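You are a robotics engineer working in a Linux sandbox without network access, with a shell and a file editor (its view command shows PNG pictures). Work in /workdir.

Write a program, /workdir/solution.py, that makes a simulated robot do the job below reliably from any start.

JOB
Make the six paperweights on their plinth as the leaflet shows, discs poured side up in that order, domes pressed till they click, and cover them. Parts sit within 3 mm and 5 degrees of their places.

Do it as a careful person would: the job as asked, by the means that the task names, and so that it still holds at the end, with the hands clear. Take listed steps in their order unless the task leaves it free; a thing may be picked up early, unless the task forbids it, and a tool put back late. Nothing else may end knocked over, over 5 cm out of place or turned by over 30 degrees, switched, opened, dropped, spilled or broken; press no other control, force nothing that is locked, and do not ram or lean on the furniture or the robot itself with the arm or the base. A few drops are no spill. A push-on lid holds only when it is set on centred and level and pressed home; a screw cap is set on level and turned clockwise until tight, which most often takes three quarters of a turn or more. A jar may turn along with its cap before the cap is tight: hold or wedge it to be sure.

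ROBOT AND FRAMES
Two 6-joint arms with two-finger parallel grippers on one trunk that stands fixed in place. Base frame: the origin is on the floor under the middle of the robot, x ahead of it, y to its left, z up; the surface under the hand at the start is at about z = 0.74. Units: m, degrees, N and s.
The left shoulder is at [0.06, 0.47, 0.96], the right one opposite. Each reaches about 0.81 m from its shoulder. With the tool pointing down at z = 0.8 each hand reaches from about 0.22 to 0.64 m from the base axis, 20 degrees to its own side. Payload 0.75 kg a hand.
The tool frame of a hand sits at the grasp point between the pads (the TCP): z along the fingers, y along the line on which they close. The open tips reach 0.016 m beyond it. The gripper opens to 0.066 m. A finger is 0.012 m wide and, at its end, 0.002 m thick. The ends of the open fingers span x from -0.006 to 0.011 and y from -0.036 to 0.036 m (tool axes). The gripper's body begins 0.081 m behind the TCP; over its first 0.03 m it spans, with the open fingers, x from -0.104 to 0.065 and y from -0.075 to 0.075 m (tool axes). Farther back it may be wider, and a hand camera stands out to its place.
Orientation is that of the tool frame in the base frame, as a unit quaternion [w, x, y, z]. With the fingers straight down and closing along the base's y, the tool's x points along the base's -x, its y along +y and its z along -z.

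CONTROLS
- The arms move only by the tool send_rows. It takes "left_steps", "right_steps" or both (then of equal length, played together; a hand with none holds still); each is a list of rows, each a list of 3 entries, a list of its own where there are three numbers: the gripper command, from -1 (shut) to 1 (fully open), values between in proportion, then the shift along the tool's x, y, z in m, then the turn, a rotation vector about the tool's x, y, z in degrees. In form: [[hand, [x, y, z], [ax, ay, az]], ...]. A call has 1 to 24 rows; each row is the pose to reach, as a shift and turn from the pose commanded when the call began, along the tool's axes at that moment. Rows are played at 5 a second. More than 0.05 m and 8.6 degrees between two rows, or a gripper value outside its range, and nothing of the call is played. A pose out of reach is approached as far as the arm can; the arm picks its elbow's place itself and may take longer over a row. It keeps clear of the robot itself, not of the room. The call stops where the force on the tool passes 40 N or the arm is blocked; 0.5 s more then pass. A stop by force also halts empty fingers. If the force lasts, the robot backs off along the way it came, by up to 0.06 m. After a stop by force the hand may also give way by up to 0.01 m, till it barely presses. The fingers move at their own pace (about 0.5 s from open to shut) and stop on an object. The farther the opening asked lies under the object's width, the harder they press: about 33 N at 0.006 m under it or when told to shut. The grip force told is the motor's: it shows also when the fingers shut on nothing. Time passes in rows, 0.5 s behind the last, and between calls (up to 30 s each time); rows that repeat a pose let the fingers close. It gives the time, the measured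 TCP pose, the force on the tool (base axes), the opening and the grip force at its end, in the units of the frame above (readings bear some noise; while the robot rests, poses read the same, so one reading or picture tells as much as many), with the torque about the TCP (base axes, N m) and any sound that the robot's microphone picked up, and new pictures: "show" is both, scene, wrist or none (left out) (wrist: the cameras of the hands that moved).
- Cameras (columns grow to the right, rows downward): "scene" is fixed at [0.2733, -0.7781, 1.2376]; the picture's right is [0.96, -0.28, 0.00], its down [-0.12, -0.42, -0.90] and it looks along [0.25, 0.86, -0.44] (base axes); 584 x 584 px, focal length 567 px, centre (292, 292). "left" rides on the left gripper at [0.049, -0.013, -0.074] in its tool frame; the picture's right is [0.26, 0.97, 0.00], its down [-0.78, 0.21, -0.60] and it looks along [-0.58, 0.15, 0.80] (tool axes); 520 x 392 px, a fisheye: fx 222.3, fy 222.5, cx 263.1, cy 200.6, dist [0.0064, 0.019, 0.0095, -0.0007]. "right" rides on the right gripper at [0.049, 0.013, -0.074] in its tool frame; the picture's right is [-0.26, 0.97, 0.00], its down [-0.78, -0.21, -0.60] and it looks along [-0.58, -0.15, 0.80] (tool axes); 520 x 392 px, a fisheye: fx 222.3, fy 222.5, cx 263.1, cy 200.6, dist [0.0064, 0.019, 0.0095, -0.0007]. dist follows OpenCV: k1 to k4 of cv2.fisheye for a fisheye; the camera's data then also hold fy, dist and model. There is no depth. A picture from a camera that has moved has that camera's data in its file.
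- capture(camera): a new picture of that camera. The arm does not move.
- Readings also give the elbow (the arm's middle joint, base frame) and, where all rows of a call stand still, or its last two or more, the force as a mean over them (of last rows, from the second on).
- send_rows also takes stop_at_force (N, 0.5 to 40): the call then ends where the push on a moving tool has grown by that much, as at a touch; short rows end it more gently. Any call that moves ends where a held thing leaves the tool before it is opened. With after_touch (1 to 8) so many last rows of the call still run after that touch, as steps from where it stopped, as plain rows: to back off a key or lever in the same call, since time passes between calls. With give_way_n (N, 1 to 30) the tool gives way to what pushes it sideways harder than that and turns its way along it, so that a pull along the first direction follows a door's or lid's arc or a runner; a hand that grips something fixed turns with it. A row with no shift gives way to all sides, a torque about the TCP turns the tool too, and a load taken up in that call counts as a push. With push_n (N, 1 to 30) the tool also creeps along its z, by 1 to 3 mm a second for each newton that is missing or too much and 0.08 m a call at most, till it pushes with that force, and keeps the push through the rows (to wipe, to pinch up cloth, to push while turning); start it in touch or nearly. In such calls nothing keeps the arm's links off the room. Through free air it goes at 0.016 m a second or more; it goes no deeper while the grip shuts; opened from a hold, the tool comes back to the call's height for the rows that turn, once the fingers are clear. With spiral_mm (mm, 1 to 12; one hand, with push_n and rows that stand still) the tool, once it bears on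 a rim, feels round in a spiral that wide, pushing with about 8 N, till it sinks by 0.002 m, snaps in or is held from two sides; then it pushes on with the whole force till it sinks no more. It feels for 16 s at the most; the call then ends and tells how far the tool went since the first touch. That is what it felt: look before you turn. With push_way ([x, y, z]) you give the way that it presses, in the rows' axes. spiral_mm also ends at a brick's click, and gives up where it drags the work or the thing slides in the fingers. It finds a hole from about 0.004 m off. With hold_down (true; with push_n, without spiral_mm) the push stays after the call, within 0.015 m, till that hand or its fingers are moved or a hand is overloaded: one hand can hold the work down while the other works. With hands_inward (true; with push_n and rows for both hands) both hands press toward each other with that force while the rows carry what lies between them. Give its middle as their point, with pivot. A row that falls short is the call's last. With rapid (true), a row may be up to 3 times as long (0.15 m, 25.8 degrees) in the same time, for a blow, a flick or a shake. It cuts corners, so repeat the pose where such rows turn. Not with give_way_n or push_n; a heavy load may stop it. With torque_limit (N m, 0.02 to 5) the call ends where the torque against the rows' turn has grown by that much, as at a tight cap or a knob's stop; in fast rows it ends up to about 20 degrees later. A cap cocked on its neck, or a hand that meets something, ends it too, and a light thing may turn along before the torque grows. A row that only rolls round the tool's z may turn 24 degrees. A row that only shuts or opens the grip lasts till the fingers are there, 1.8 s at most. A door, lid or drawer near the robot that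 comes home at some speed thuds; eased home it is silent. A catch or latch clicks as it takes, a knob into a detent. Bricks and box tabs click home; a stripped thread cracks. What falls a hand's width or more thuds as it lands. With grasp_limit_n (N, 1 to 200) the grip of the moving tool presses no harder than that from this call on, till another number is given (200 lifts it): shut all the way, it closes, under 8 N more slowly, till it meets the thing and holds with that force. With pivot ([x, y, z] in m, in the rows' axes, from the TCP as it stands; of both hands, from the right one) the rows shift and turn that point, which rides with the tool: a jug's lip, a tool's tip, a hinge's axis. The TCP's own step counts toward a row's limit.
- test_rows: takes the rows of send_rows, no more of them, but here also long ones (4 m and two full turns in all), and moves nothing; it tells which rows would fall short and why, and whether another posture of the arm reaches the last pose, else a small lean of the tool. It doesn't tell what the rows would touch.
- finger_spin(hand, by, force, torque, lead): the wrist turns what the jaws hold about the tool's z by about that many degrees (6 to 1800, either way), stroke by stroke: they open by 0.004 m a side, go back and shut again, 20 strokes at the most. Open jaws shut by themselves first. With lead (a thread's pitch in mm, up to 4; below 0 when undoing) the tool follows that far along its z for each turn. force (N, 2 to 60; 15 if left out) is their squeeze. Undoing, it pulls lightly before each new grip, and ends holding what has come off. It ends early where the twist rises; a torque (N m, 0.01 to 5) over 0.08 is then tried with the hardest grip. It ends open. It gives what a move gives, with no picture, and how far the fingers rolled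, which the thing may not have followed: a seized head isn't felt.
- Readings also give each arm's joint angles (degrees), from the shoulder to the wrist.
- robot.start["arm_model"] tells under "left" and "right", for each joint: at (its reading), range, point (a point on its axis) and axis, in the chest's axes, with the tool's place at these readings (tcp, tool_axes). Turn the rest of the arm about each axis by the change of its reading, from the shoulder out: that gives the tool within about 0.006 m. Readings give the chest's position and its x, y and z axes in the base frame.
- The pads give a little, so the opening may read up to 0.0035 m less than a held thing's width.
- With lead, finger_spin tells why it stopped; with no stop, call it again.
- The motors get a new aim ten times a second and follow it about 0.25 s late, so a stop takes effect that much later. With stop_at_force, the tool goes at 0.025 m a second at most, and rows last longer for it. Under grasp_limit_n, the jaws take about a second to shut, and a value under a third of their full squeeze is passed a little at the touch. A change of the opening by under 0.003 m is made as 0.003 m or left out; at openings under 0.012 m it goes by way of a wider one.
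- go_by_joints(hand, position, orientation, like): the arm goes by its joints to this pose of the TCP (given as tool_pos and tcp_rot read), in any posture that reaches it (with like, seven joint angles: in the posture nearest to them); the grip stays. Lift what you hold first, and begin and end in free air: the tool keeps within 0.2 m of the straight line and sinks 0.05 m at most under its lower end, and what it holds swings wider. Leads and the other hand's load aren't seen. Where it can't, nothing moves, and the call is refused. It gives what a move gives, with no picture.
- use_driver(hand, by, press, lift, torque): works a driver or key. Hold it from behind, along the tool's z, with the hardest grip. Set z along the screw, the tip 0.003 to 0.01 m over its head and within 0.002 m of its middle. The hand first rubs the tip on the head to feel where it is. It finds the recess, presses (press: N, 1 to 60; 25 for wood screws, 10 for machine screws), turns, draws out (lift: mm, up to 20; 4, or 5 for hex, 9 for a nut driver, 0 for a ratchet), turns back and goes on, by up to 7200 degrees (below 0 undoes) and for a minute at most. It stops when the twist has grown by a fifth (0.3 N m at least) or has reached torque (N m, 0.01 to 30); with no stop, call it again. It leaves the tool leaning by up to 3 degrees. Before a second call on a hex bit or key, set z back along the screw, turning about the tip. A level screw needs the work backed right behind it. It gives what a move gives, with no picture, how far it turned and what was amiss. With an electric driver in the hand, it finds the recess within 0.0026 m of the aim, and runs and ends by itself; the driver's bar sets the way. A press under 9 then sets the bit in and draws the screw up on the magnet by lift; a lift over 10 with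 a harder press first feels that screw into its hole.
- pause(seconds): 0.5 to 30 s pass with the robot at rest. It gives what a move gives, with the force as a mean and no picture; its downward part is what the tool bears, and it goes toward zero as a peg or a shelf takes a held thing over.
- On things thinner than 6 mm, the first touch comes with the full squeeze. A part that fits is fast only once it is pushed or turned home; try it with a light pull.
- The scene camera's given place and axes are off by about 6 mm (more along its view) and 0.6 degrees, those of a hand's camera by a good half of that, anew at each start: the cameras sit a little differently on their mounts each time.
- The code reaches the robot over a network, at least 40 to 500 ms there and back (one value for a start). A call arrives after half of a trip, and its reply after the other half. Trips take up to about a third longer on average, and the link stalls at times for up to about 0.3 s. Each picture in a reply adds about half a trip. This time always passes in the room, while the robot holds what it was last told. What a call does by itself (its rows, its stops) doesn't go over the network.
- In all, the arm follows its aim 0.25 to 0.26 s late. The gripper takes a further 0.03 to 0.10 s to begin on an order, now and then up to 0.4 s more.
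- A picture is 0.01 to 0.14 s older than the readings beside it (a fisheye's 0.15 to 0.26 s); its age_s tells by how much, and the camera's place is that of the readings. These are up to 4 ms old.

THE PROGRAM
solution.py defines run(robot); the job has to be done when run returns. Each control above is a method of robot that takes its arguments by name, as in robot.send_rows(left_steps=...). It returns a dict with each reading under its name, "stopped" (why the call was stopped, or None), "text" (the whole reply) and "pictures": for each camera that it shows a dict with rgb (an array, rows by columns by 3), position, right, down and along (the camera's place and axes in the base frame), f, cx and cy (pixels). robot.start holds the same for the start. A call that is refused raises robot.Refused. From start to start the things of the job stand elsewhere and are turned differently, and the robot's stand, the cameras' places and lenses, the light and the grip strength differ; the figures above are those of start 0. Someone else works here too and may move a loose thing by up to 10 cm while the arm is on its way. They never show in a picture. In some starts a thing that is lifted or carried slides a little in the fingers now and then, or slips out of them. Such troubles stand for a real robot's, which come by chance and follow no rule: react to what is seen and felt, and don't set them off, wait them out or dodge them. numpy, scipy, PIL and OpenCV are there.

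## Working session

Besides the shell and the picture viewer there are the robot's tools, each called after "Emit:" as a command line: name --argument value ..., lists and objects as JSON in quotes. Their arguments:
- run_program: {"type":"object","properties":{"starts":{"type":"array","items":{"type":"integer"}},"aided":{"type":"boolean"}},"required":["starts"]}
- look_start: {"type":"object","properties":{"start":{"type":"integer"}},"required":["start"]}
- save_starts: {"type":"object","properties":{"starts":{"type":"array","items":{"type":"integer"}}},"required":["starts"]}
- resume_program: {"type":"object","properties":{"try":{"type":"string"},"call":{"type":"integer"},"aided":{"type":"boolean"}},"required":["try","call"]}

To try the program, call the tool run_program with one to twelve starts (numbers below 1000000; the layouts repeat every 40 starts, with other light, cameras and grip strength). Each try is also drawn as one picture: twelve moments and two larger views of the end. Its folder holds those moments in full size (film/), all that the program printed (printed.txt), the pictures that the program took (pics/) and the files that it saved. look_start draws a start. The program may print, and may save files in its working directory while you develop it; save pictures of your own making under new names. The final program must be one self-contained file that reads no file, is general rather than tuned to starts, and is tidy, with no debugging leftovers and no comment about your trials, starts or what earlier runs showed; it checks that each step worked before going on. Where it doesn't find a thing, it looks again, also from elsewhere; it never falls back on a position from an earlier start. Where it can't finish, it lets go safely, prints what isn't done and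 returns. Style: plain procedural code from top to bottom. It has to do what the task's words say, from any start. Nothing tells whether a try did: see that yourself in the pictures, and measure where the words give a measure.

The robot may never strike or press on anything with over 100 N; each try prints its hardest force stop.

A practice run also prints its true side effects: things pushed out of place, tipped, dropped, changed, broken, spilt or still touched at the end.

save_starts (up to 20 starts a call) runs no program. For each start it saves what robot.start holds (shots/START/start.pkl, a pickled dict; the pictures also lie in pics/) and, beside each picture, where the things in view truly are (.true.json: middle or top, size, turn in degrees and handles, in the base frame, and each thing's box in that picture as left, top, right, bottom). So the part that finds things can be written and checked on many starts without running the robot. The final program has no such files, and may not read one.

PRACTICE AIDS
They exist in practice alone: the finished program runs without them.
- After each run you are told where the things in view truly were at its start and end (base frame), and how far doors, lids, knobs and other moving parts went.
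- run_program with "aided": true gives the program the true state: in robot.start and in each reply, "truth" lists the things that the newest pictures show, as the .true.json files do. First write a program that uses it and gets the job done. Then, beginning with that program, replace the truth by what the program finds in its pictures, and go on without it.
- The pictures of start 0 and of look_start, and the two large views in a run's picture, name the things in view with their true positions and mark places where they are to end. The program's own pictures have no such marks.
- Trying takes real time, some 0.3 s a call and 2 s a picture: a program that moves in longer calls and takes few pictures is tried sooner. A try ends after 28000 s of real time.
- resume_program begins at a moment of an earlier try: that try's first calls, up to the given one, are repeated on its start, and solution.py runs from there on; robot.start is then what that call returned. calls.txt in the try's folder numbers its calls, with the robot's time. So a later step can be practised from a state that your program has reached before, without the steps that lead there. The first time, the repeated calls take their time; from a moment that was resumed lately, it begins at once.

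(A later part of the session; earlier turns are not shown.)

```bash
cd /workdir && ls && cmp solution.py dev/final_068.py && echo same && wc -l solution.py && python3 dev/lint.py 120
```

```text
dev
pics
runs
shots
solution.py
src
start0
v
same
1752 solution.py
0 long []
```

```bash
cd /workdir && cat dev/ends.py dev/faces.py dev/track.py dev/sum.sh; ls runs 2>/dev/null | tail -20
```

```text
# ends.py RUN : last wrist picture of every try (v/a.png), and each try's leaflet (v/b.png)
exec(open('/workdir/dev/lib.py').read())
A=[];B=[]
for d in sorted(glob.glob('/workdir/runs/'+sys.argv[1]+'*')):
    f=sorted(glob.glob(d+'/pics/*_right.png'))[-1]
    im=cv2.imread(f)[::-1,::-1,::-1][90:392,90:430]
    im=cv2.resize(im,None,fx=1.2,fy=1.2,interpolation=cv2.INTER_CUBIC); cv2.putText(im,d[-7:],(3,14),0,0.5,(0,255,255),1); A.append(im)
    im=cv2.imread(sorted(glob.glob(d+'/film/*.png'))[-1])[:,:,::-1]; h,w=im.shape[:2]
    im=im[int(h*.15):int(h*.7),int(w*.45):].copy(); im=cv2.resize(im,(400,400),interpolation=cv2.INTER_CUBIC); cv2.putText(im,d[-7:],(3,14),0,0.5,(0,255,255),1); B.append(im)
sheet(A,4); sheet(B,4,'/workdir/v/b.png')
# faces.py RUN : from a final-build run, the right hand's pictures that look at a seated disc with open-air pose
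exec(open('/workdir/dev/lib.py').read())
rows=[]
for d in sorted(glob.glob('/workdir/runs/'+sys.argv[1]+'*')):
    fs=sorted(glob.glob(d+'/pics/*.json')); names=[os.path.basename(f)[4:-5] for f in fs]
    # the disc phase: the longest run of right pictures
    best=[];cur=[]
    for f,n in zip(fs,names):
        cur=cur+[f] if n=='right' else []
        if len(cur)>len(best): best=cur
    P=[np.array(json.load(open(f))['position']) for f in best]
    near=[p[0]<0.43 and p[1]>-0.2 and p[2]<0.93 for p in P]
    pick=[best[i] for i in range(len(best)) if near[i] and (i+1==len(best) or not near[i+1])]
    print(d[-7:],len(best),[os.path.basename(f)[:3] for f in pick])
    row=[]
    for f in pick[-8:]:
        im=cv2.imread(f[:-5]+'.png')[::-1,::-1,::-1][170:330,180:340].copy(); cv2.putText(im,d[-2:]+' '+os.path.basename(f)[:3],(3,14),0,0.45,(0,255,255),1); row.append(im)
    rows+=row+[np.zeros((160,160,3),np.uint8)]*(8-len(row))
sheet(rows,8)
# track.py RUN_startN : camera places of a final-build try, one line for each visit to the plinth
import json,glob,os,sys,numpy as np
for name in sys.argv[1:]:
    print('==',name); was=False
    for f in sorted(glob.glob('/workdir/runs/'+name+'/pics/*.json'))[3:]:
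        p=np.array(json.load(open(f))['position']); b=os.path.basename(f)
        at=p[0]<0.43 and abs(p[1])<0.17 and p[2]<0.93
        if was and not at: print()
        print(b[:3]+b[4]+('*' if at else '(%d %d %d)'%tuple(p*100)),end=' '); was=at
    print()
#!/bin/bash
# sum.sh run : setbacks and oddities
for d in /workdir/runs/$1*; do echo "== $d"; grep "SETBACK\|SLIP\|placed False\|DRIFT\|nudge\|closer\|REPLY [^N]" $d/log.txt | sed 's/(the readings are.*pose//; s/-\?[0-9.]*e-[01][0-9]/0/g' | cut -c1-${W:-170}; done
064_start25
064_start26
064_start27
064_start28
064_start29
065_start30
065_start31
065_start32
065_start33
065_start34
065_start35
065_start36
065_start37
065_start38
065_start39
066_start24
066_start30
066_start35
066_start39
067_start35
```

Emit:
run_program --starts '[70,71,72,73,74,75,76,77,78,79]' --aided false

```text
start 70: the program ran to its end; ended at 858 s after 421 calls; force stops 0; side effects: none; picture: runs/068_start70/film.png
truly, at the start (base frame, m): slate plinth middle [0.547, -0.004, 0.752], turned 0.0 degrees; metal setting middle [0.489, 0.272, 0.758], turned -40.0 degrees; teal poured disc middle [0.484, -0.281, 0.759], turned -91.0 degrees; metal setting middle [0.503, 0.202, 0.758], turned -90.0 degrees; orange poured disc middle [0.542, -0.282, 0.759], turned -91.0 degrees; metal setting middle [0.565, 0.28, 0.758], turned 69.0 degrees; purple poured disc middle [0.486, -0.157, 0.759], turned -91.0 degrees; metal setting middle [0.575, 0.202, 0.758], turned -90.0 degrees; yellow poured disc middle [0.543, -0.22, 0.759], turned -91.0 degrees; metal setting middle [0.647, 0.274, 0.758], turned -90.0 degrees; blue poured disc middle [0.544, -0.158, 0.759], turned -91.0 degrees; metal setting middle [0.638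, 0.204, 0.758], turned 30.0 degrees; pink poured disc middle [0.485, -0.219, 0.759], turned -91.0 degrees; clear cover middle [0.668, -0.222, 0.784], turned -91.0 degrees; glass dome middle [0.482, 0.435, 0.76], turned 91.0 degrees; glass dome middle [0.503, 0.346, 0.76], turned -90.0 degrees
truly, at the end (base frame, m): slate plinth middle [0.336, -0.002, 0.752], turned 2.0 degrees; teal poured disc middle [0.404, -0.034, 0.775], turned -60.0 degrees; metal setting middle [0.336, 0.03, 0.77], turned -120.0 degrees; orange poured disc middle [0.336, -0.036, 0.775], turned -51.0 degrees; metal setting middle [0.402, 0.032, 0.77], turned 37.0 degrees; purple poured disc middle [0.27, -0.037, 0.775], turned -61.0 degrees; metal setting middle [0.27, -0.038, 0.77], turned -128.0 degrees; yellow poured disc middle [0.402, 0.032, 0.775], turned -59.0 degrees; metal setting middle [0.336, -0.036, 0.77], turned -131.0 degrees; blue poured disc middle [0.336, 0.03, 0.775], turned -57.0 degrees; metal setting middle [0.404, -0.034, 0.77], turned -3.0 degrees; clear cover middle [0.337, -0.001, 0.791], turned 2.0 degrees; glass dome middle [0.269, 0.028, 0.784], turned 34.0 degrees; glass dome middle [0.336, 0.03, 0.784], turned -134.0 degrees; glass dome middle [0.402, 0.032, 0.784], turned 9.0 degrees; glass dome middle [0.27, -0.038, 0.784], turned -140.0 degrees

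start 71: the program ran to its end; ended at 857 s after 406 calls; force stops 0; side effects: none; picture: runs/068_start71/film.png
truly, at the start (base frame, m): slate plinth middle [0.514, 0.029, 0.752], turned -88.0 degrees; metal setting middle [0.453, 0.274, 0.758], turned -90.0 degrees; teal poured disc middle [0.439, -0.321, 0.759], turned -91.0 degrees; metal setting middle [0.453, 0.202, 0.758], turned -90.0 degrees; orange poured disc middle [0.497, -0.322, 0.759], turned -91.0 degrees; metal setting middle [0.525, 0.274, 0.758], turned -90.0 degrees; purple poured disc middle [0.441, -0.197, 0.759], turned -91.0 degrees; metal setting middle [0.525, 0.202, 0.758], turned -90.0 degrees; yellow poured disc middle [0.498, -0.26, 0.759], turned -91.0 degrees; metal setting middle [0.597, 0.274, 0.758], turned -90.0 degrees; blue poured disc middle [0.499, -0.198, 0.759], turned -91.0 degrees; metal setting middle [0.589, 0.208, 0.758], turned 135.0 degrees; pink poured disc middle [0.44, -0.259, 0.759], turned -91.0 degrees; clear cover middle [0.623, -0.262, 0.784], turned -91.0 degrees; glass dome middle [0.433, 0.42, 0.76], turned -51.0 degrees; glass dome middle [0.453, 0.346, 0.76], turned -90.0 degrees
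truly, at the end (base frame, m): slate plinth middle [0.301, 0.014, 0.752], turned -85.0 degrees; metal setting middle [0.275, -0.056, 0.77], turned -132.0 degrees; teal poured disc middle [0.329, 0.081, 0.775], turned -51.0 degrees; metal setting middle [0.268, 0.01, 0.77], turned -118.0 degrees; orange poured disc middle [0.333, 0.015, 0.775], turned -48.0 degrees; metal setting middle [0.341, -0.049, 0.77], turned -131.0 degrees; purple poured disc middle [0.341, -0.049, 0.775], turned -72.0 degrees; metal setting middle [0.264, 0.076, 0.77], turned -120.0 degrees; yellow poured disc middle [0.264, 0.076, 0.775], turned -46.0 degrees; metal setting middle [0.333, 0.015, 0.77], turned 174.0 degrees; blue poured disc middle [0.268, 0.01, 0.775], turned -54.0 degrees; metal setting middle [0.329, 0.081, 0.77], turned 106.0 degrees; pink poured disc middle [0.274, -0.055, 0.775], turned -57.0 degrees; clear cover middle [0.301, 0.014, 0.791], turned -85.0 degrees; glass dome middle [0.275, -0.056, 0.784], turned -113.0 degrees; glass dome middle [0.268, 0.01, 0.784], turned -135.0 degrees

start 72: the program ran to its end; ended at 817 s after 365 calls; force stops 0; side effects: none; picture: runs/068_start72/film.png
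truly, at the start (base frame, m): slate plinth middle [0.57, -0.031, 0.752], turned -10.0 degrees; metal setting middle [0.481, 0.215, 0.758], turned 136.0 degrees; teal poured disc middle [0.49, -0.357, 0.759], turned -90.0 degrees; metal setting middle [0.503, 0.152, 0.758], turned -90.0 degrees; orange poured disc middle [0.548, -0.357, 0.759], turned -90.0 degrees; metal setting middle [0.558, 0.218, 0.758], turned 129.0 degrees; purple poured disc middle [0.49, -0.233, 0.759], turned -90.0 degrees; metal setting middle [0.575, 0.152, 0.758], turned -90.0 degrees; yellow poured disc middle [0.548, -0.295, 0.759], turned -90.0 degrees; metal setting middle [0.647, 0.224, 0.758], turned -90.0 degrees; blue poured disc middle [0.548, -0.233, 0.759], turned -90.0 degrees; metal setting middle [0.647, 0.152, 0.758], turned -90.0 degrees; pink poured disc middle [0.49, -0.295, 0.759], turned -90.0 degrees; clear cover middle [0.673, -0.295, 0.784], turned -90.0 degrees; glass dome middle [0.503, 0.368, 0.76], turned -90.0 degrees; glass dome middle [0.503, 0.296, 0.76], turned -90.0 degrees
truly, at the end (base frame, m): slate plinth middle [0.335, -0.002, 0.752], turned -17.0 degrees; metal setting middle [0.389, -0.054, 0.77], turned 108.0 degrees; teal poured disc middle [0.282, 0.049, 0.775], turned -39.0 degrees; metal setting middle [0.326, -0.035, 0.77], turned -118.0 degrees; orange poured disc middle [0.346, 0.028, 0.775], turned -31.0 degrees; metal setting middle [0.263, -0.016, 0.77], turned 89.0 degrees; purple poured disc middle [0.408, 0.009, 0.775], turned -61.0 degrees; metal setting middle [0.408, 0.01, 0.77], turned -109.0 degrees; yellow poured disc middle [0.263, -0.016, 0.775], turned -45.0 degrees; metal setting middle [0.345, 0.028, 0.77], turned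 -118.0 degrees; blue poured disc middle [0.326, -0.035, 0.775], turned -60.0 degrees; metal setting middle [0.282, 0.048, 0.77], turned -124.0 degrees; pink poured disc middle [0.389, -0.055, 0.775], turned -61.0 degrees; clear cover middle [0.335, -0.001, 0.791], turned -17.0 degrees; glass dome middle [0.389, -0.054, 0.784], turned -134.0 degrees; glass dome middle [0.326, -0.035, 0.784], turned -131.0 degrees

start 73: the program ran to its end; ended at 778 s after 358 calls; force stops 0; side effects: none; picture: runs/068_start73/film.png
truly, at the start (base frame, m): slate plinth middle [0.491, 0.056, 0.752], turned -151.0 degrees; metal setting middle [0.454, 0.323, 0.758], turned -87.0 degrees; teal poured disc middle [0.436, -0.263, 0.759], turned -97.0 degrees; metal setting middle [0.411, 0.242, 0.755], turned -155.0 degrees; orange poured disc middle [0.493, -0.27, 0.759], turned -97.0 degrees; metal setting middle [0.534, 0.323, 0.758], turned -62.0 degrees; purple poured disc middle [0.451, -0.14, 0.759], turned -97.0 degrees; metal setting middle [0.53, 0.255, 0.758], turned -87.0 degrees; yellow poured disc middle [0.501, -0.209, 0.759], turned -97.0 degrees; metal setting middle [0.598, 0.331, 0.758], turned -87.0 degrees; blue poured disc middle [0.508, -0.147, 0.759], turned -97.0 degrees; metal setting middle [0.603, 0.235, 0.758], turned -127.0 degrees; pink poured disc middle [0.443, -0.201, 0.759], turned -97.0 degrees; clear cover middle [0.625, -0.224, 0.784], turned -97.0 degrees; glass dome middle [0.445, 0.466, 0.76], turned -87.0 degrees; glass dome middle [0.45, 0.395, 0.76], turned -87.0 degrees
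truly, at the end (base frame, m): slate plinth middle [0.332, 0.002, 0.752], turned -146.0 degrees; metal setting middle [0.314, 0.029, 0.77], turned -126.0 degrees; teal poured disc middle [0.405, 0.01, 0.775], turned -72.0 degrees; metal setting middle [0.26, -0.007, 0.77], turned 126.0 degrees; orange poured disc middle [0.349, -0.027, 0.775], turned -65.0 degrees; metal setting middle [0.369, 0.065, 0.77], turned -94.0 degrees; purple poured disc middle [0.296, -0.063, 0.775], turned -78.0 degrees; metal setting middle [0.296, -0.063, 0.77], turned -129.0 degrees; yellow poured disc middle [0.369, 0.065, 0.775], turned -65.0 degrees; metal setting middle [0.405, 0.01, 0.77], turned -126.0 degrees; blue poured disc middle [0.314, 0.028, 0.775], turned -70.0 degrees; metal setting middle [0.35, -0.027, 0.77], turned -162.0 degrees; pink poured disc middle [0.26, -0.007, 0.775], turned -64.0 degrees; clear cover middle [0.33, 0.002, 0.791], turned -146.0 degrees; glass dome middle [0.26, -0.007, 0.784], turned -151.0 degrees; glass dome middle [0.314, 0.029, 0.784], turned -136.0 degrees

start 74: the program ran to its end; ended at 828 s after 374 calls; force stops 0; side effects: none; picture: runs/068_start74/film.png
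truly, at the start (base frame, m): slate plinth middle [0.523, -0.039, 0.752], turned -108.0 degrees; metal setting middle [0.453, 0.224, 0.758], turned -90.0 degrees; teal poured disc middle [0.44, -0.357, 0.759], turned -90.0 degrees; metal setting middle [0.411, 0.139, 0.757], turned 74.0 degrees; orange poured disc middle [0.498, -0.357, 0.759], turned -90.0 degrees; metal setting middle [0.525, 0.224, 0.758], turned -90.0 degrees; purple poured disc middle [0.44, -0.233, 0.759], turned -90.0 degrees; metal setting middle [0.525, 0.152, 0.758], turned -90.0 degrees; yellow poured disc middle [0.498, -0.295, 0.759], turned -90.0 degrees; metal setting middle [0.597, 0.224, 0.758], turned -90.0 degrees; blue poured disc middle [0.498, -0.233, 0.759], turned -90.0 degrees; metal setting middle [0.597, 0.152, 0.758], turned -90.0 degrees; pink poured disc middle [0.44, -0.295, 0.759], turned -90.0 degrees; clear cover middle [0.623, -0.295, 0.784], turned -90.0 degrees; glass dome middle [0.453, 0.368, 0.76], turned -90.0 degrees; glass dome middle [0.422, 0.301, 0.76], turned 149.0 degrees
truly, at the end (base frame, m): slate plinth middle [0.346, -0.019, 0.752], turned -109.0 degrees; metal setting middle [0.292, -0.071, 0.77], turned -119.0 degrees; teal poured disc middle [0.4, 0.03, 0.775], turned -49.0 degrees; metal setting middle [0.378, -0.031, 0.77], turned -4.0 degrees; orange poured disc middle [0.377, -0.031, 0.775], turned -51.0 degrees; metal setting middle [0.316, -0.01, 0.77], turned -124.0 degrees; purple poured disc middle [0.357, -0.094, 0.775], turned -65.0 degrees; metal setting middle [0.338, 0.053, 0.77], turned -111.0 degrees; yellow poured disc middle [0.339, 0.053, 0.775], turned -62.0 degrees; metal setting middle [0.356, -0.094, 0.77],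 turned -124.0 degrees; blue poured disc middle [0.316, -0.01, 0.775], turned -57.0 degrees; metal setting middle [0.4, 0.031, 0.77], turned -112.0 degrees; pink poured disc middle [0.291, -0.072, 0.775], turned -48.0 degrees; clear cover middle [0.347, -0.018, 0.791], turned -110.0 degrees; glass dome middle [0.316, -0.01, 0.784], turned -140.0 degrees; glass dome middle [0.292, -0.071, 0.784], turned 114.0 degrees

start 75: the program ran to its end; ended at 912 s after 395 calls; force stops 0; side effects: none; picture: runs/068_start75/film.png
truly, at the start (base frame, m): slate plinth middle [0.512, -0.024, 0.752], turned 76.0 degrees; metal setting middle [0.503, 0.224, 0.758], turned -90.0 degrees; teal poured disc middle [0.492, -0.374, 0.759], turned -89.0 degrees; metal setting middle [0.503, 0.152, 0.758], turned -90.0 degrees; orange poured disc middle [0.55, -0.373, 0.759], turned -89.0 degrees; metal setting middle [0.575, 0.224, 0.758], turned -90.0 degrees; purple poured disc middle [0.49, -0.25, 0.759], turned -89.0 degrees; metal setting middle [0.575, 0.152, 0.758], turned -90.0 degrees; yellow poured disc middle [0.549, -0.311, 0.759], turned -89.0 degrees; metal setting middle [0.647, 0.224, 0.758], turned -90.0 degrees; blue poured disc middle [0.548, -0.249, 0.759], turned -89.0 degrees; metal setting middle [0.693, 0.107, 0.755], turned 111.0 degrees; pink poured disc middle [0.491, -0.312, 0.759], turned -89.0 degrees; clear cover middle [0.674, -0.309, 0.784], turned -89.0 degrees; glass dome middle [0.503, 0.368, 0.76], turned -90.0 degrees; glass dome middle [0.503, 0.296, 0.76], turned -90.0 degrees
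truly, at the end (base frame, m): slate plinth middle [0.3, -0.002, 0.752], turned 72.0 degrees; metal setting middle [0.248, -0.055, 0.77], turned -132.0 degrees; teal poured disc middle [0.351, 0.05, 0.775], turned -47.0 degrees; metal setting middle [0.269, 0.007, 0.77], turned -119.0 degrees; orange poured disc middle [0.331, -0.014, 0.775], turned -26.0 degrees; metal setting middle [0.289, 0.071, 0.77], turned -125.0 degrees; purple poured disc middle [0.311, -0.076, 0.775], turned -1.0 degrees; metal setting middle [0.311, -0.076, 0.77], turned -125.0 degrees; yellow poured disc middle [0.29, 0.071, 0.775], turned -40.0 degrees; metal setting middle [0.332, -0.013, 0.77], turned -127.0 degrees; blue poured disc middle [0.269, 0.007, 0.775], turned -47.0 degrees; metal setting middle [0.35, 0.05, 0.77], turned 19.0 degrees; pink poured disc middle [0.248, -0.055, 0.776], turned -53.0 degrees; clear cover middle [0.3, -0.001, 0.791], turned -107.0 degrees; glass dome middle [0.248, -0.055, 0.784], turned -147.0 degrees; glass dome middle [0.269, 0.007, 0.784], turned -135.0 degrees

start 76: the program ran to its end; ended at 849 s after 393 calls; force stops 0; side effects: none; picture: runs/068_start76/film.png
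truly, at the start (base frame, m): slate plinth middle [0.526, -0.021, 0.752], turned -4.0 degrees; metal setting middle [0.499, 0.232, 0.758], turned -86.0 degrees; teal poured disc middle [0.483, -0.311, 0.759], turned -92.0 degrees; metal setting middle [0.488, 0.15, 0.758], turned -10.0 degrees; orange poured disc middle [0.541, -0.313, 0.759], turned -92.0 degrees; metal setting middle [0.571, 0.237, 0.758], turned -86.0 degrees; purple poured disc middle [0.487, -0.187, 0.759], turned -92.0 degrees; metal setting middle [0.594, 0.135, 0.758], turned -175.0 degrees; yellow poured disc middle [0.543, -0.251, 0.759], turned -92.0 degrees; metal setting middle [0.643, 0.241, 0.758], turned -86.0 degrees; blue poured disc middle [0.545, -0.189, 0.759], turned -92.0 degrees; metal setting middle [0.697, 0.17, 0.755], turned 120.0 degrees; pink poured disc middle [0.485, -0.249, 0.759], turned -92.0 degrees; clear cover middle [0.668, -0.255, 0.784], turned -92.0 degrees; glass dome middle [0.471, 0.382, 0.76], turned -34.0 degrees; glass dome middle [0.495, 0.304, 0.76], turned -86.0 degrees
truly, at the end (base frame, m): slate plinth middle [0.335, -0.003, 0.752], turned -8.0 degrees; metal setting middle [0.396, -0.046, 0.77], turned -115.0 degrees; teal poured disc middle [0.276, 0.039, 0.775], turned -46.0 degrees; metal setting middle [0.331, -0.036, 0.77], turned -35.0 degrees; orange poured disc middle [0.341, 0.029, 0.775], turned -49.0 degrees; metal setting middle [0.266, -0.026, 0.77], turned -133.0 degrees; purple poured disc middle [0.407, 0.019, 0.775], turned -70.0 degrees; metal setting middle [0.341, 0.028, 0.77], turned 160.0 degrees; yellow poured disc middle [0.267, -0.026, 0.775], turned -54.0 degrees; metal setting middle [0.406, 0.019, 0.77],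 turned -118.0 degrees; blue poured disc middle [0.331, -0.037, 0.775], turned -60.0 degrees; metal setting middle [0.275, 0.039, 0.77], turned 89.0 degrees; pink poured disc middle [0.396, -0.046, 0.775], turned -69.0 degrees; clear cover middle [0.336, -0.004, 0.791], turned -8.0 degrees; glass dome middle [0.396, -0.046, 0.784], turned -81.0 degrees; glass dome middle [0.331, -0.036, 0.784], turned -128.0 degrees

start 77: the program ran to its end; ended at 963 s after 406 calls; force stops 0; side effects: none; picture: runs/068_start77/film.png
truly, at the start (base frame, m): slate plinth middle [0.481, 0.006, 0.752], turned 173.0 degrees; metal setting middle [0.503, 0.274, 0.758], turned -90.0 degrees; teal poured disc middle [0.494, -0.313, 0.759], turned -87.0 degrees; metal setting middle [0.503, 0.202, 0.758], turned -90.0 degrees; orange poured disc middle [0.552, -0.31, 0.759], turned -87.0 degrees; metal setting middle [0.575, 0.274, 0.758], turned -90.0 degrees; purple poured disc middle [0.487, -0.189, 0.759], turned -87.0 degrees; metal setting middle [0.618, 0.193, 0.758], turned 98.0 degrees; yellow poured disc middle [0.549, -0.248, 0.759], turned -87.0 degrees; metal setting middle [0.647, 0.274, 0.758], turned -90.0 degrees; blue poured disc middle [0.545, -0.186, 0.759], turned -87.0 degrees; metal setting middle [0.69, 0.157, 0.755], turned -119.0 degrees; pink poured disc middle [0.491, -0.251, 0.759], turned -87.0 degrees; clear cover middle [0.673, -0.241, 0.784], turned -87.0 degrees; glass dome middle [0.503, 0.418, 0.76], turned -90.0 degrees; glass dome middle [0.481, 0.351, 0.76], turned 109.0 degrees
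truly, at the end (base frame, m): slate plinth middle [0.341, 0.009, 0.752], turned 174.0 degrees; metal setting middle [0.404, -0.032, 0.77], turned -129.0 degrees; teal poured disc middle [0.279, 0.047, 0.775], turned -40.0 degrees; metal setting middle [0.339, -0.025, 0.77], turned -131.0 degrees; orange poured disc middle [0.346, 0.041, 0.775], turned -42.0 degrees; metal setting middle [0.273, -0.019, 0.77], turned -135.0 degrees; purple poured disc middle [0.411, 0.034, 0.775], turned -65.0 degrees; metal setting middle [0.345, 0.041, 0.77], turned 71.0 degrees; yellow poured disc middle [0.273, -0.018, 0.775], turned -46.0 degrees; metal setting middle [0.411, 0.034, 0.77], turned -126.0 degrees; blue poured disc middle [0.338, -0.026, 0.775], turned -63.0 degrees; metal setting middle [0.279, 0.047, 0.77], turned -99.0 degrees; pink poured disc middle [0.405, -0.032, 0.775], turned -67.0 degrees; clear cover middle [0.341, 0.009, 0.791], turned -5.0 degrees; glass dome middle [0.339, -0.025, 0.784], turned -143.0 degrees; glass dome middle [0.404, -0.032, 0.784], turned 71.0 degrees

start 78: the program ran to its end; ended at 956 s after 375 calls; force stops 0; side effects: none; picture: runs/068_start78/film.png
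truly, at the start (base frame, m): slate plinth middle [0.55, -0.039, 0.752], turned -18.0 degrees; metal setting middle [0.503, 0.224, 0.758], turned -90.0 degrees; teal poured disc middle [0.486, -0.337, 0.759], turned -90.0 degrees; metal setting middle [0.503, 0.152, 0.758], turned -90.0 degrees; orange poured disc middle [0.544, -0.337, 0.759], turned -90.0 degrees; metal setting middle [0.575, 0.224, 0.758], turned -90.0 degrees; purple poured disc middle [0.487, -0.213, 0.759], turned -90.0 degrees; metal setting middle [0.58, 0.124, 0.758], turned -42.0 degrees; yellow poured disc middle [0.545, -0.275, 0.759], turned -90.0 degrees; metal setting middle [0.647, 0.224, 0.758], turned -90.0 degrees; blue poured disc middle [0.545, -0.213, 0.759], turned -90.0 degrees; metal setting middle [0.647, 0.152, 0.758], turned -90.0 degrees; pink poured disc middle [0.487, -0.275, 0.759], turned -90.0 degrees; clear cover middle [0.67, -0.276, 0.784], turned -90.0 degrees; glass dome middle [0.503, 0.368, 0.76], turned -90.0 degrees; glass dome middle [0.503, 0.296, 0.76], turned -90.0 degrees
truly, at the end (base frame, m): slate plinth middle [0.34, -0.006, 0.752], turned -23.0 degrees; metal setting middle [0.389, -0.063, 0.77], turned -118.0 degrees; teal poured disc middle [0.293, 0.049, 0.775], turned -36.0 degrees; metal setting middle [0.328, -0.037, 0.77], turned -118.0 degrees; orange poured disc middle [0.354, 0.025, 0.775], turned -50.0 degrees; metal setting middle [0.267, -0.011, 0.77], turned -132.0 degrees; purple poured disc middle [0.414, -0.003, 0.775], turned -127.0 degrees; metal setting middle [0.415, -0.003, 0.77], turned -59.0 degrees; yellow poured disc middle [0.267, -0.011, 0.775], turned -47.0 degrees; metal setting middle [0.353, 0.025, 0.77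], turned -124.0 degrees; blue poured disc middle [0.328, -0.038, 0.775], turned -57.0 degrees; metal setting middle [0.293, 0.049, 0.77], turned -125.0 degrees; pink poured disc middle [0.389, -0.064, 0.775], turned -63.0 degrees; clear cover middle [0.341, -0.006, 0.791], turned -23.0 degrees; glass dome middle [0.389, -0.063, 0.784], turned -134.0 degrees; glass dome middle [0.328, -0.037, 0.784], turned -133.0 degrees

start 79: the program ran to its end; ended at 817 s after 375 calls; force stops 0; side effects: none; picture: runs/068_start79/film.png
truly, at the start (base frame, m): slate plinth middle [0.529, 0.013, 0.752], turned 173.0 degrees; metal setting middle [0.453, 0.274, 0.758], turned -90.0 degrees; teal poured disc middle [0.434, -0.274, 0.759], turned -97.0 degrees; metal setting middle [0.453, 0.202, 0.758], turned -90.0 degrees; orange poured disc middle [0.492, -0.281, 0.759], turned -97.0 degrees; metal setting middle [0.525, 0.274, 0.758], turned -90.0 degrees; purple poured disc middle [0.449, -0.151, 0.759], turned -97.0 degrees; metal setting middle [0.52, 0.194, 0.758], turned -30.0 degrees; yellow poured disc middle [0.499, -0.219, 0.759], turned -97.0 degrees; metal setting middle [0.587, 0.282, 0.758], turned -114.0 degrees; blue poured disc middle [0.507, -0.158, 0.759], turned -97.0 degrees; metal setting middle [0.597, 0.202, 0.758], turned -90.0 degrees; pink poured disc middle [0.442, -0.212, 0.759], turned -97.0 degrees; clear cover middle [0.623, -0.234, 0.784], turned -97.0 degrees; glass dome middle [0.453, 0.418, 0.76], turned -90.0 degrees; glass dome middle [0.453, 0.346, 0.76], turned -90.0 degrees
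truly, at the end (base frame, m): slate plinth middle [0.345, 0.01, 0.752], turned 176.0 degrees; metal setting middle [0.409, -0.029, 0.77], turned -119.0 degrees; teal poured disc middle [0.283, 0.047, 0.775], turned -58.0 degrees; metal setting middle [0.344, -0.024, 0.77], turned -124.0 degrees; orange poured disc middle [0.349, 0.041, 0.775], turned -59.0 degrees; metal setting middle [0.276, -0.019, 0.77], turned -131.0 degrees; metal setting middle [0.348, 0.041, 0.77], turned -61.0 degrees; yellow poured disc middle [0.276, -0.019, 0.775], turned -67.0 degrees; metal setting middle [0.283, 0.047, 0.77], turned -143.0 degrees; blue poured disc middle [0.344, -0.024, 0.775], turned -79.0 degrees; metal setting middle [0.415, 0.037, 0.77], turned -115.0 degrees; pink poured disc middle [0.41, -0.028, 0.775], turned -75.0 degrees; clear cover middle [0.344, 0.01, 0.791], turned -4.0 degrees; glass dome middle [0.409, -0.029, 0.784], turned -137.0 degrees; glass dome middle [0.344, -0.024, 0.784], turned -134.0 degrees; glass dome middle [0.276, -0.019, 0.784], turned -145.0 degrees
```

```bash
cd /workdir && cmp solution.py dev/final_068.py && echo same; for d in runs/068_*; do echo "$d: printed=[$(cat $d/printed.txt 2>/dev/null)]"; done; ls runs/068_start70; python3 dev/ends.py 068; ls -la v/a.png v/b.png
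```

```text
same
runs/068_start70: printed=[]
runs/068_start71: printed=[]
runs/068_start72: printed=[]
runs/068_start73: printed=[]
runs/068_start74: printed=[]
runs/068_start75: printed=[]
runs/068_start76: printed=[]
runs/068_start77: printed=[]
runs/068_start78: printed=[]
runs/068_start79: printed=[]
calls.txt
film
film.png
pics
printed.txt
solution.py
-rw-r--r-- 1 agent agent 2119788 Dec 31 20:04 v/a.png
-rw-r--r-- 1 agent agent 1317624 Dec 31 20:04 v/b.png
```

```bash
cd /workdir && python3 dev/track.py 068_start70 068_start71 068_start72 068_start73 068_start74
```

```text
== 068_start70
005l(42 11 104) 006l(45 4 94) 008l(48 9 93) 009l* 
024l(38 8 105) 026l* 
042l(28 7 105) 044l(29 0 94) 045l* 
047l(35 3 94) 051r(29 -7 106) 053r(36 -4 95) 055r* 
056r(29 0 95) 059l(42 25 100) 061l(44 28 87) 066l* 071l* 075l* 
076l(42 25 100) 078l(45 21 87) 083l* 088l* 091l* 
092l(42 25 100) 094l(52 28 87) 099l* 103l* 107l* 
108l(42 25 100) 109l(52 21 87) 114l* 120l* 122l* 126l* 
127l(42 25 100) 128l(53 24 100) 129l(58 28 86) 134l* 139l* 141l* 144l* 
145l(42 25 100) 147l* 
148l(53 24 100) 149l(57 22 85) 159l(27 34 100) 160l(27 33 86) 165l* 172l* 174l* 176l* 177l* 181l* 183l* 186l* 187l* 191l* 194l* 
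198r(42 -27 100) 199r(44 -22 87) 203r* 208r* 211r* 
212r(42 -27 100) 213r(49 -17 87) 218r* 222r* 225r* 
226r(42 -27 100) 227r(49 -23 87) 233r* 237r* 240r* 
241r(42 -27 100) 243r(44 -17 87) 244r* 
245r(44 -17 87) 246r(41 -18 86) 251r* 256r* 259r* 
260r(42 -27 100) 261r(49 -30 91) 262r(49 -28 87) 269r* 273r* 276r* 
277r(42 -27 100) 278r(44 -28 87) 284r* 289r* 292r* 
294l(42 38 100) 296l(43 43 86) 302l* 306l* 309l* 
319l(42 38 100) 320l(45 34 87) 324l* 329l* 332l* 
340l(42 38 100) 341l(50 41 87) 345l* 350l* 353l* 
362l(42 38 100) 363l(52 35 87) 370l* 374l* 377l* 
385l(42 38 100) 386l(55 38 100) 388l(59 41 86) 393l* 397l* 400l* 
411l(42 38 100) 412l(55 38 100) 413l(59 34 86) 418l* 422l* 424l* 427l* 
438r(52 -28 105) 439r(58 -25 93) 440r(58 -23 88) 449r(52 -27 104) 450r(55 -26 94) 452r(55 -24 90) 457r(55 -24 87) 460r(35 -6 93) 461r* 462r* 467r* 
471r(31 -4 96) 
== 068_start71
004l(42 11 104) 006l(43 6 95) 007l(47 11 95) 009l* 
029l(26 10 106) 031l* 
041l(26 9 105) 043l(25 2 94) 044l* 
046l(32 5 95) 050r(25 -7 106) 052r(31 -2 95) 054r* 
055r(25 1 95) 058l(42 27 100) 060l(41 28 87) 065l* 070l* 073l* 076l* 
077l(42 26 100) 079l(41 21 86) 085l* 092l* 095l* 098l* 
099l(42 27 100) 101l(48 28 87) 105l(42 24 90) 109l(42 26 100) 110l(47 21 87) 115l(38 17 90) 118l(38 19 99) 119l(44 20 87) 124l* 129l* 131l* 134l* 
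136l(42 26 100) 137l(47 28 87) 142l* 150l* 152l* 154l* 155l* 160l* 163l* 
164l(42 26 100) 165l(55 27 86) 170l* 177l* 179l* 182l* 183l* 184l* 186l* 190l* 195l* 197l* 200l* 
201l(42 27 100) 202l(53 21 86) 207l* 211l* 214l* 
217r(42 -25 100) 218r(39 -26 87) 222r* 229r* 232r* 
233r(42 -25 100) 234r(44 -20 87) 240r* 244r* 247r* 
248r(42 -25 100) 249r(44 -26 87) 255r* 259r* 262r* 
263r(42 -25 100) 265r(39 -20 87) 271r* 275r* 278r* 
280r(42 -25 100) 281r(45 -33 92) 282r(44 -32 87) 286r* 290r* 294r* 
295r(42 -25 100) 296r(38 -32 87) 301r* 305r* 309r* 
312l(42 39 100) 313l(38 41 86) 318l* 323l* 326l* 
334l(42 39 100) 335l(40 34 86) 336l(40 34 86) 341l* 345l* 348l* 
355l(41 39 100) 356l(47 41 87) 361l* 365l* 368l* 
376l(42 39 100) 378l(47 34 87) 382l* 386l* 389l* 
396l(41 40 100) 398l(55 40 86) 402l* 406l* 409l* 
416l(42 39 100) 417l(54 34 86) 423l* 427l* 430l* 
437r(53 -26 105) 438r(56 -28 95) 440r(56 -26 91) 441r(56 -26 91) 445r(56 -27 88) 448r(23 0 94) 449r* 452r* 
456r(27 -1 96) 
== 068_start72
004l(42 11 104) 008r(45 -12 103) 009r(50 -11 94) 011r(47 -7 94) 012r(50 -12 85) 027r(40 -9 106) 029r* 
046r(28 -8 106) 047r(35 -4 94) 049r* 
050r(29 0 94) 054l(28 7 106) 055l(29 0 95) 057l* 
058l(35 3 95) 063l(42 25 100) 064l(43 23 86) 070l* 075l* 078l* 081l* 
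082l(42 25 100) 084l(45 17 87) 089l* 094l* 097l* 
098l(42 25 100) 100l(51 23 87) 104l* 109l* 112l* 
114l(42 25 100) 115l(52 17 86) 120l* 124l* 128l* 
129l(42 25 100) 130l(53 24 100) 132l(57 24 85) 136l* 141l* 144l* 
145l(42 25 100) 147l(53 24 100) 148l(57 18 84) 152l* 157l* 160l* 
163r(42 -26 100) 164r(44 -30 87) 168r* 173r* 175r* 178r* 
179r(42 -26 100) 180r(50 -24 87) 185r* 189r* 193r* 
194r(42 -26 100) 195r(50 -29 87) 199r* 204r* 207r* 
208r(42 -26 100) 209r(44 -24 87) 214r* 218r* 221r* 
222r(42 -26 100) 223r(50 -35 87) 228r* 232r* 234r* 238r* 
239r(42 -26 100) 240r(44 -35 87) 244r* 249r* 252r* 
255l(41 38 100) 256l(45 37 86) 260l* 265l* 268l* 
275l(42 38 100) 276l(45 30 86) 281l* 286l* 289l* 
298l(41 38 100) 299l(50 30 87) 300l(51 30 87) 304l* 309l* 312l* 
320l(42 38 100) 321l(52 36 87) 325l* 330l* 332l* 335l* 
343l(41 38 100) 344l(55 38 100) 345l(58 37 86) 351l* 355l* 358l* 
368l(42 38 100) 369l(55 38 100) 370l(58 30 85) 374l* 379l* 381l* 384l* 
394r(53 -27 105) 395r(59 -31 94) 396r(60 -30 90) 400r(60 -30 87) 404r(32 -7 93) 405r* 406r* 407r* 409r* 
413r(31 -3 96) 
== 068_start73
005l(42 11 104) 006l(43 8 96) 008l(46 12 96) 009l* 
027l(28 8 105) 030l(29 0 94) 031l* 
033l(35 4 94) 037r(29 -7 106) 039r(35 -2 95) 041r* 
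042r(28 0 94) 045l(42 25 100) 047l(36 25 87) 048l(34 21 85) 054l* 059l* 062l* 065l* 
067l(42 25 100) 068l(42 33 91) 070l(40 32 87) 075l* 080l* 082l* 086l* 
087l(42 25 100) 088l(49 33 91) 090l(48 32 87) 094l* 100l* 104l* 
105l(42 25 100) 106l(48 26 87) 111l* 116l* 119l* 
120l(42 25 100) 122l(55 24 86) 128l* 133l* 136l* 
137l(42 25 100) 139l* 
140l(53 23 100) 141l(56 34 90) 142l(55 33 87) 147l* 152l* 154l* 157l* 
159r(43 -27 100) 161r(39 -21 87) 165r* 170r* 173r* 
174r(43 -27 100) 175r(45 -15 87) 180r* 184r* 187r* 
188r(43 -27 100) 190r(44 -22 87) 195r* 202r* 205r* 
206r(43 -27 100) 207r* 212r* 216r* 219r* 
220r(43 -27 100) 221r(44 -27 87) 226r* 230r* 233r* 
234r(43 -27 100) 236r(39 -27 87) 240r* 244r* 247r* 
250l(42 38 100) 251l(40 45 87) 256l* 260l* 264l* 
271l(42 38 100) 272l(40 39 87) 276l* 281l* 284l* 
293l(42 38 100) 294l(47 45 87) 299l* 303l* 306l* 
316l(42 38 100) 317l(47 39 87) 323l* 327l* 330l* 
340l(42 38 100) 341l(54 39 86) 346l* 351l* 354l* 
362l(42 38 100) 363l(55 38 100) 364l(54 46 87) 371l* 376l* 379l* 
387r(53 -29 105) 389r(55 -25 95) 390r(55 -23 90) 395r(55 -23 87) 398r(27 4 93) 399r* 401r* 
405r(31 -3 97) 
== 068_start74
005l(42 11 104) 008r(43 -11 105) 009r(47 -11 95) 011r(43 -6 95) 012r* 
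014r(43 -11 105) 015r* 
032r(28 -9 106) 033r(36 -4 95) 035r* 
036r(29 -1 94) 039l(28 6 106) 041l(30 -2 96) 042l* 
044l(34 2 95) 048l(43 24 101) 049l(40 23 86) 054l* 059l* 063l* 
064l(43 24 101) 066l(47 23 87) 072l* 077l* 080l* 
082l(43 24 101) 083l(47 16 87) 089l* 094l* 097l* 
099l(43 24 101) 100l(54 23 86) 106l* 111l* 114l* 
115l(43 24 101) 117l* 118l* 119l* 124l* 130l* 132l* 135l* 
136l(43 24 101) 138l(53 16 85) 143l* 148l* 151l* 
154r(43 -27 100) 155r(39 -29 87) 159r* 164r* 167r* 
168r(43 -27 100) 169r(44 -23 87) 175r* 179r* 183r* 
184r(43 -27 100) 185r(45 -31 87) 189r* 194r* 197r* 
198r(43 -27 100) 199r(39 -24 87) 200r(36 -23 86) 202r(39 -24 87) 206r* 211r* 215r* 
216r(43 -27 100) 217r(45 -36 92) 218r(44 -35 87) 222r* 227r* 230r* 
231r(43 -27 100) 232r(39 -36 86) 236r* 241r* 244r* 
246l(43 37 101) 247l(37 31 86) 248l(37 30 86) 253l* 257l* 260l* 
270l(43 37 101) 271l(40 37 86) 275l* 280l* 283l* 
292l(43 37 101) 293l(47 36 86) 299l* 303l* 306l* 
316l(43 37 101) 317l(46 30 86) 321l* 325l* 328l* 
338l(43 37 101) 339l(54 36 86) 343l* 348l* 352l* 
359l(43 37 101) 360l(54 29 86) 361l(54 29 86) 365l* 372l* 375l* 
384r(53 -28 105) 385r(56 -31 95) 386r(56 -29 91) 392r(56 -29 88) 395r(28 0 94) 396r* 397r* 399r* 400r* 
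404r(32 -4 96) 405r(30 -4 93) 412r* 413r* 414r* 417r* 
421r(32 -4 96) 
```

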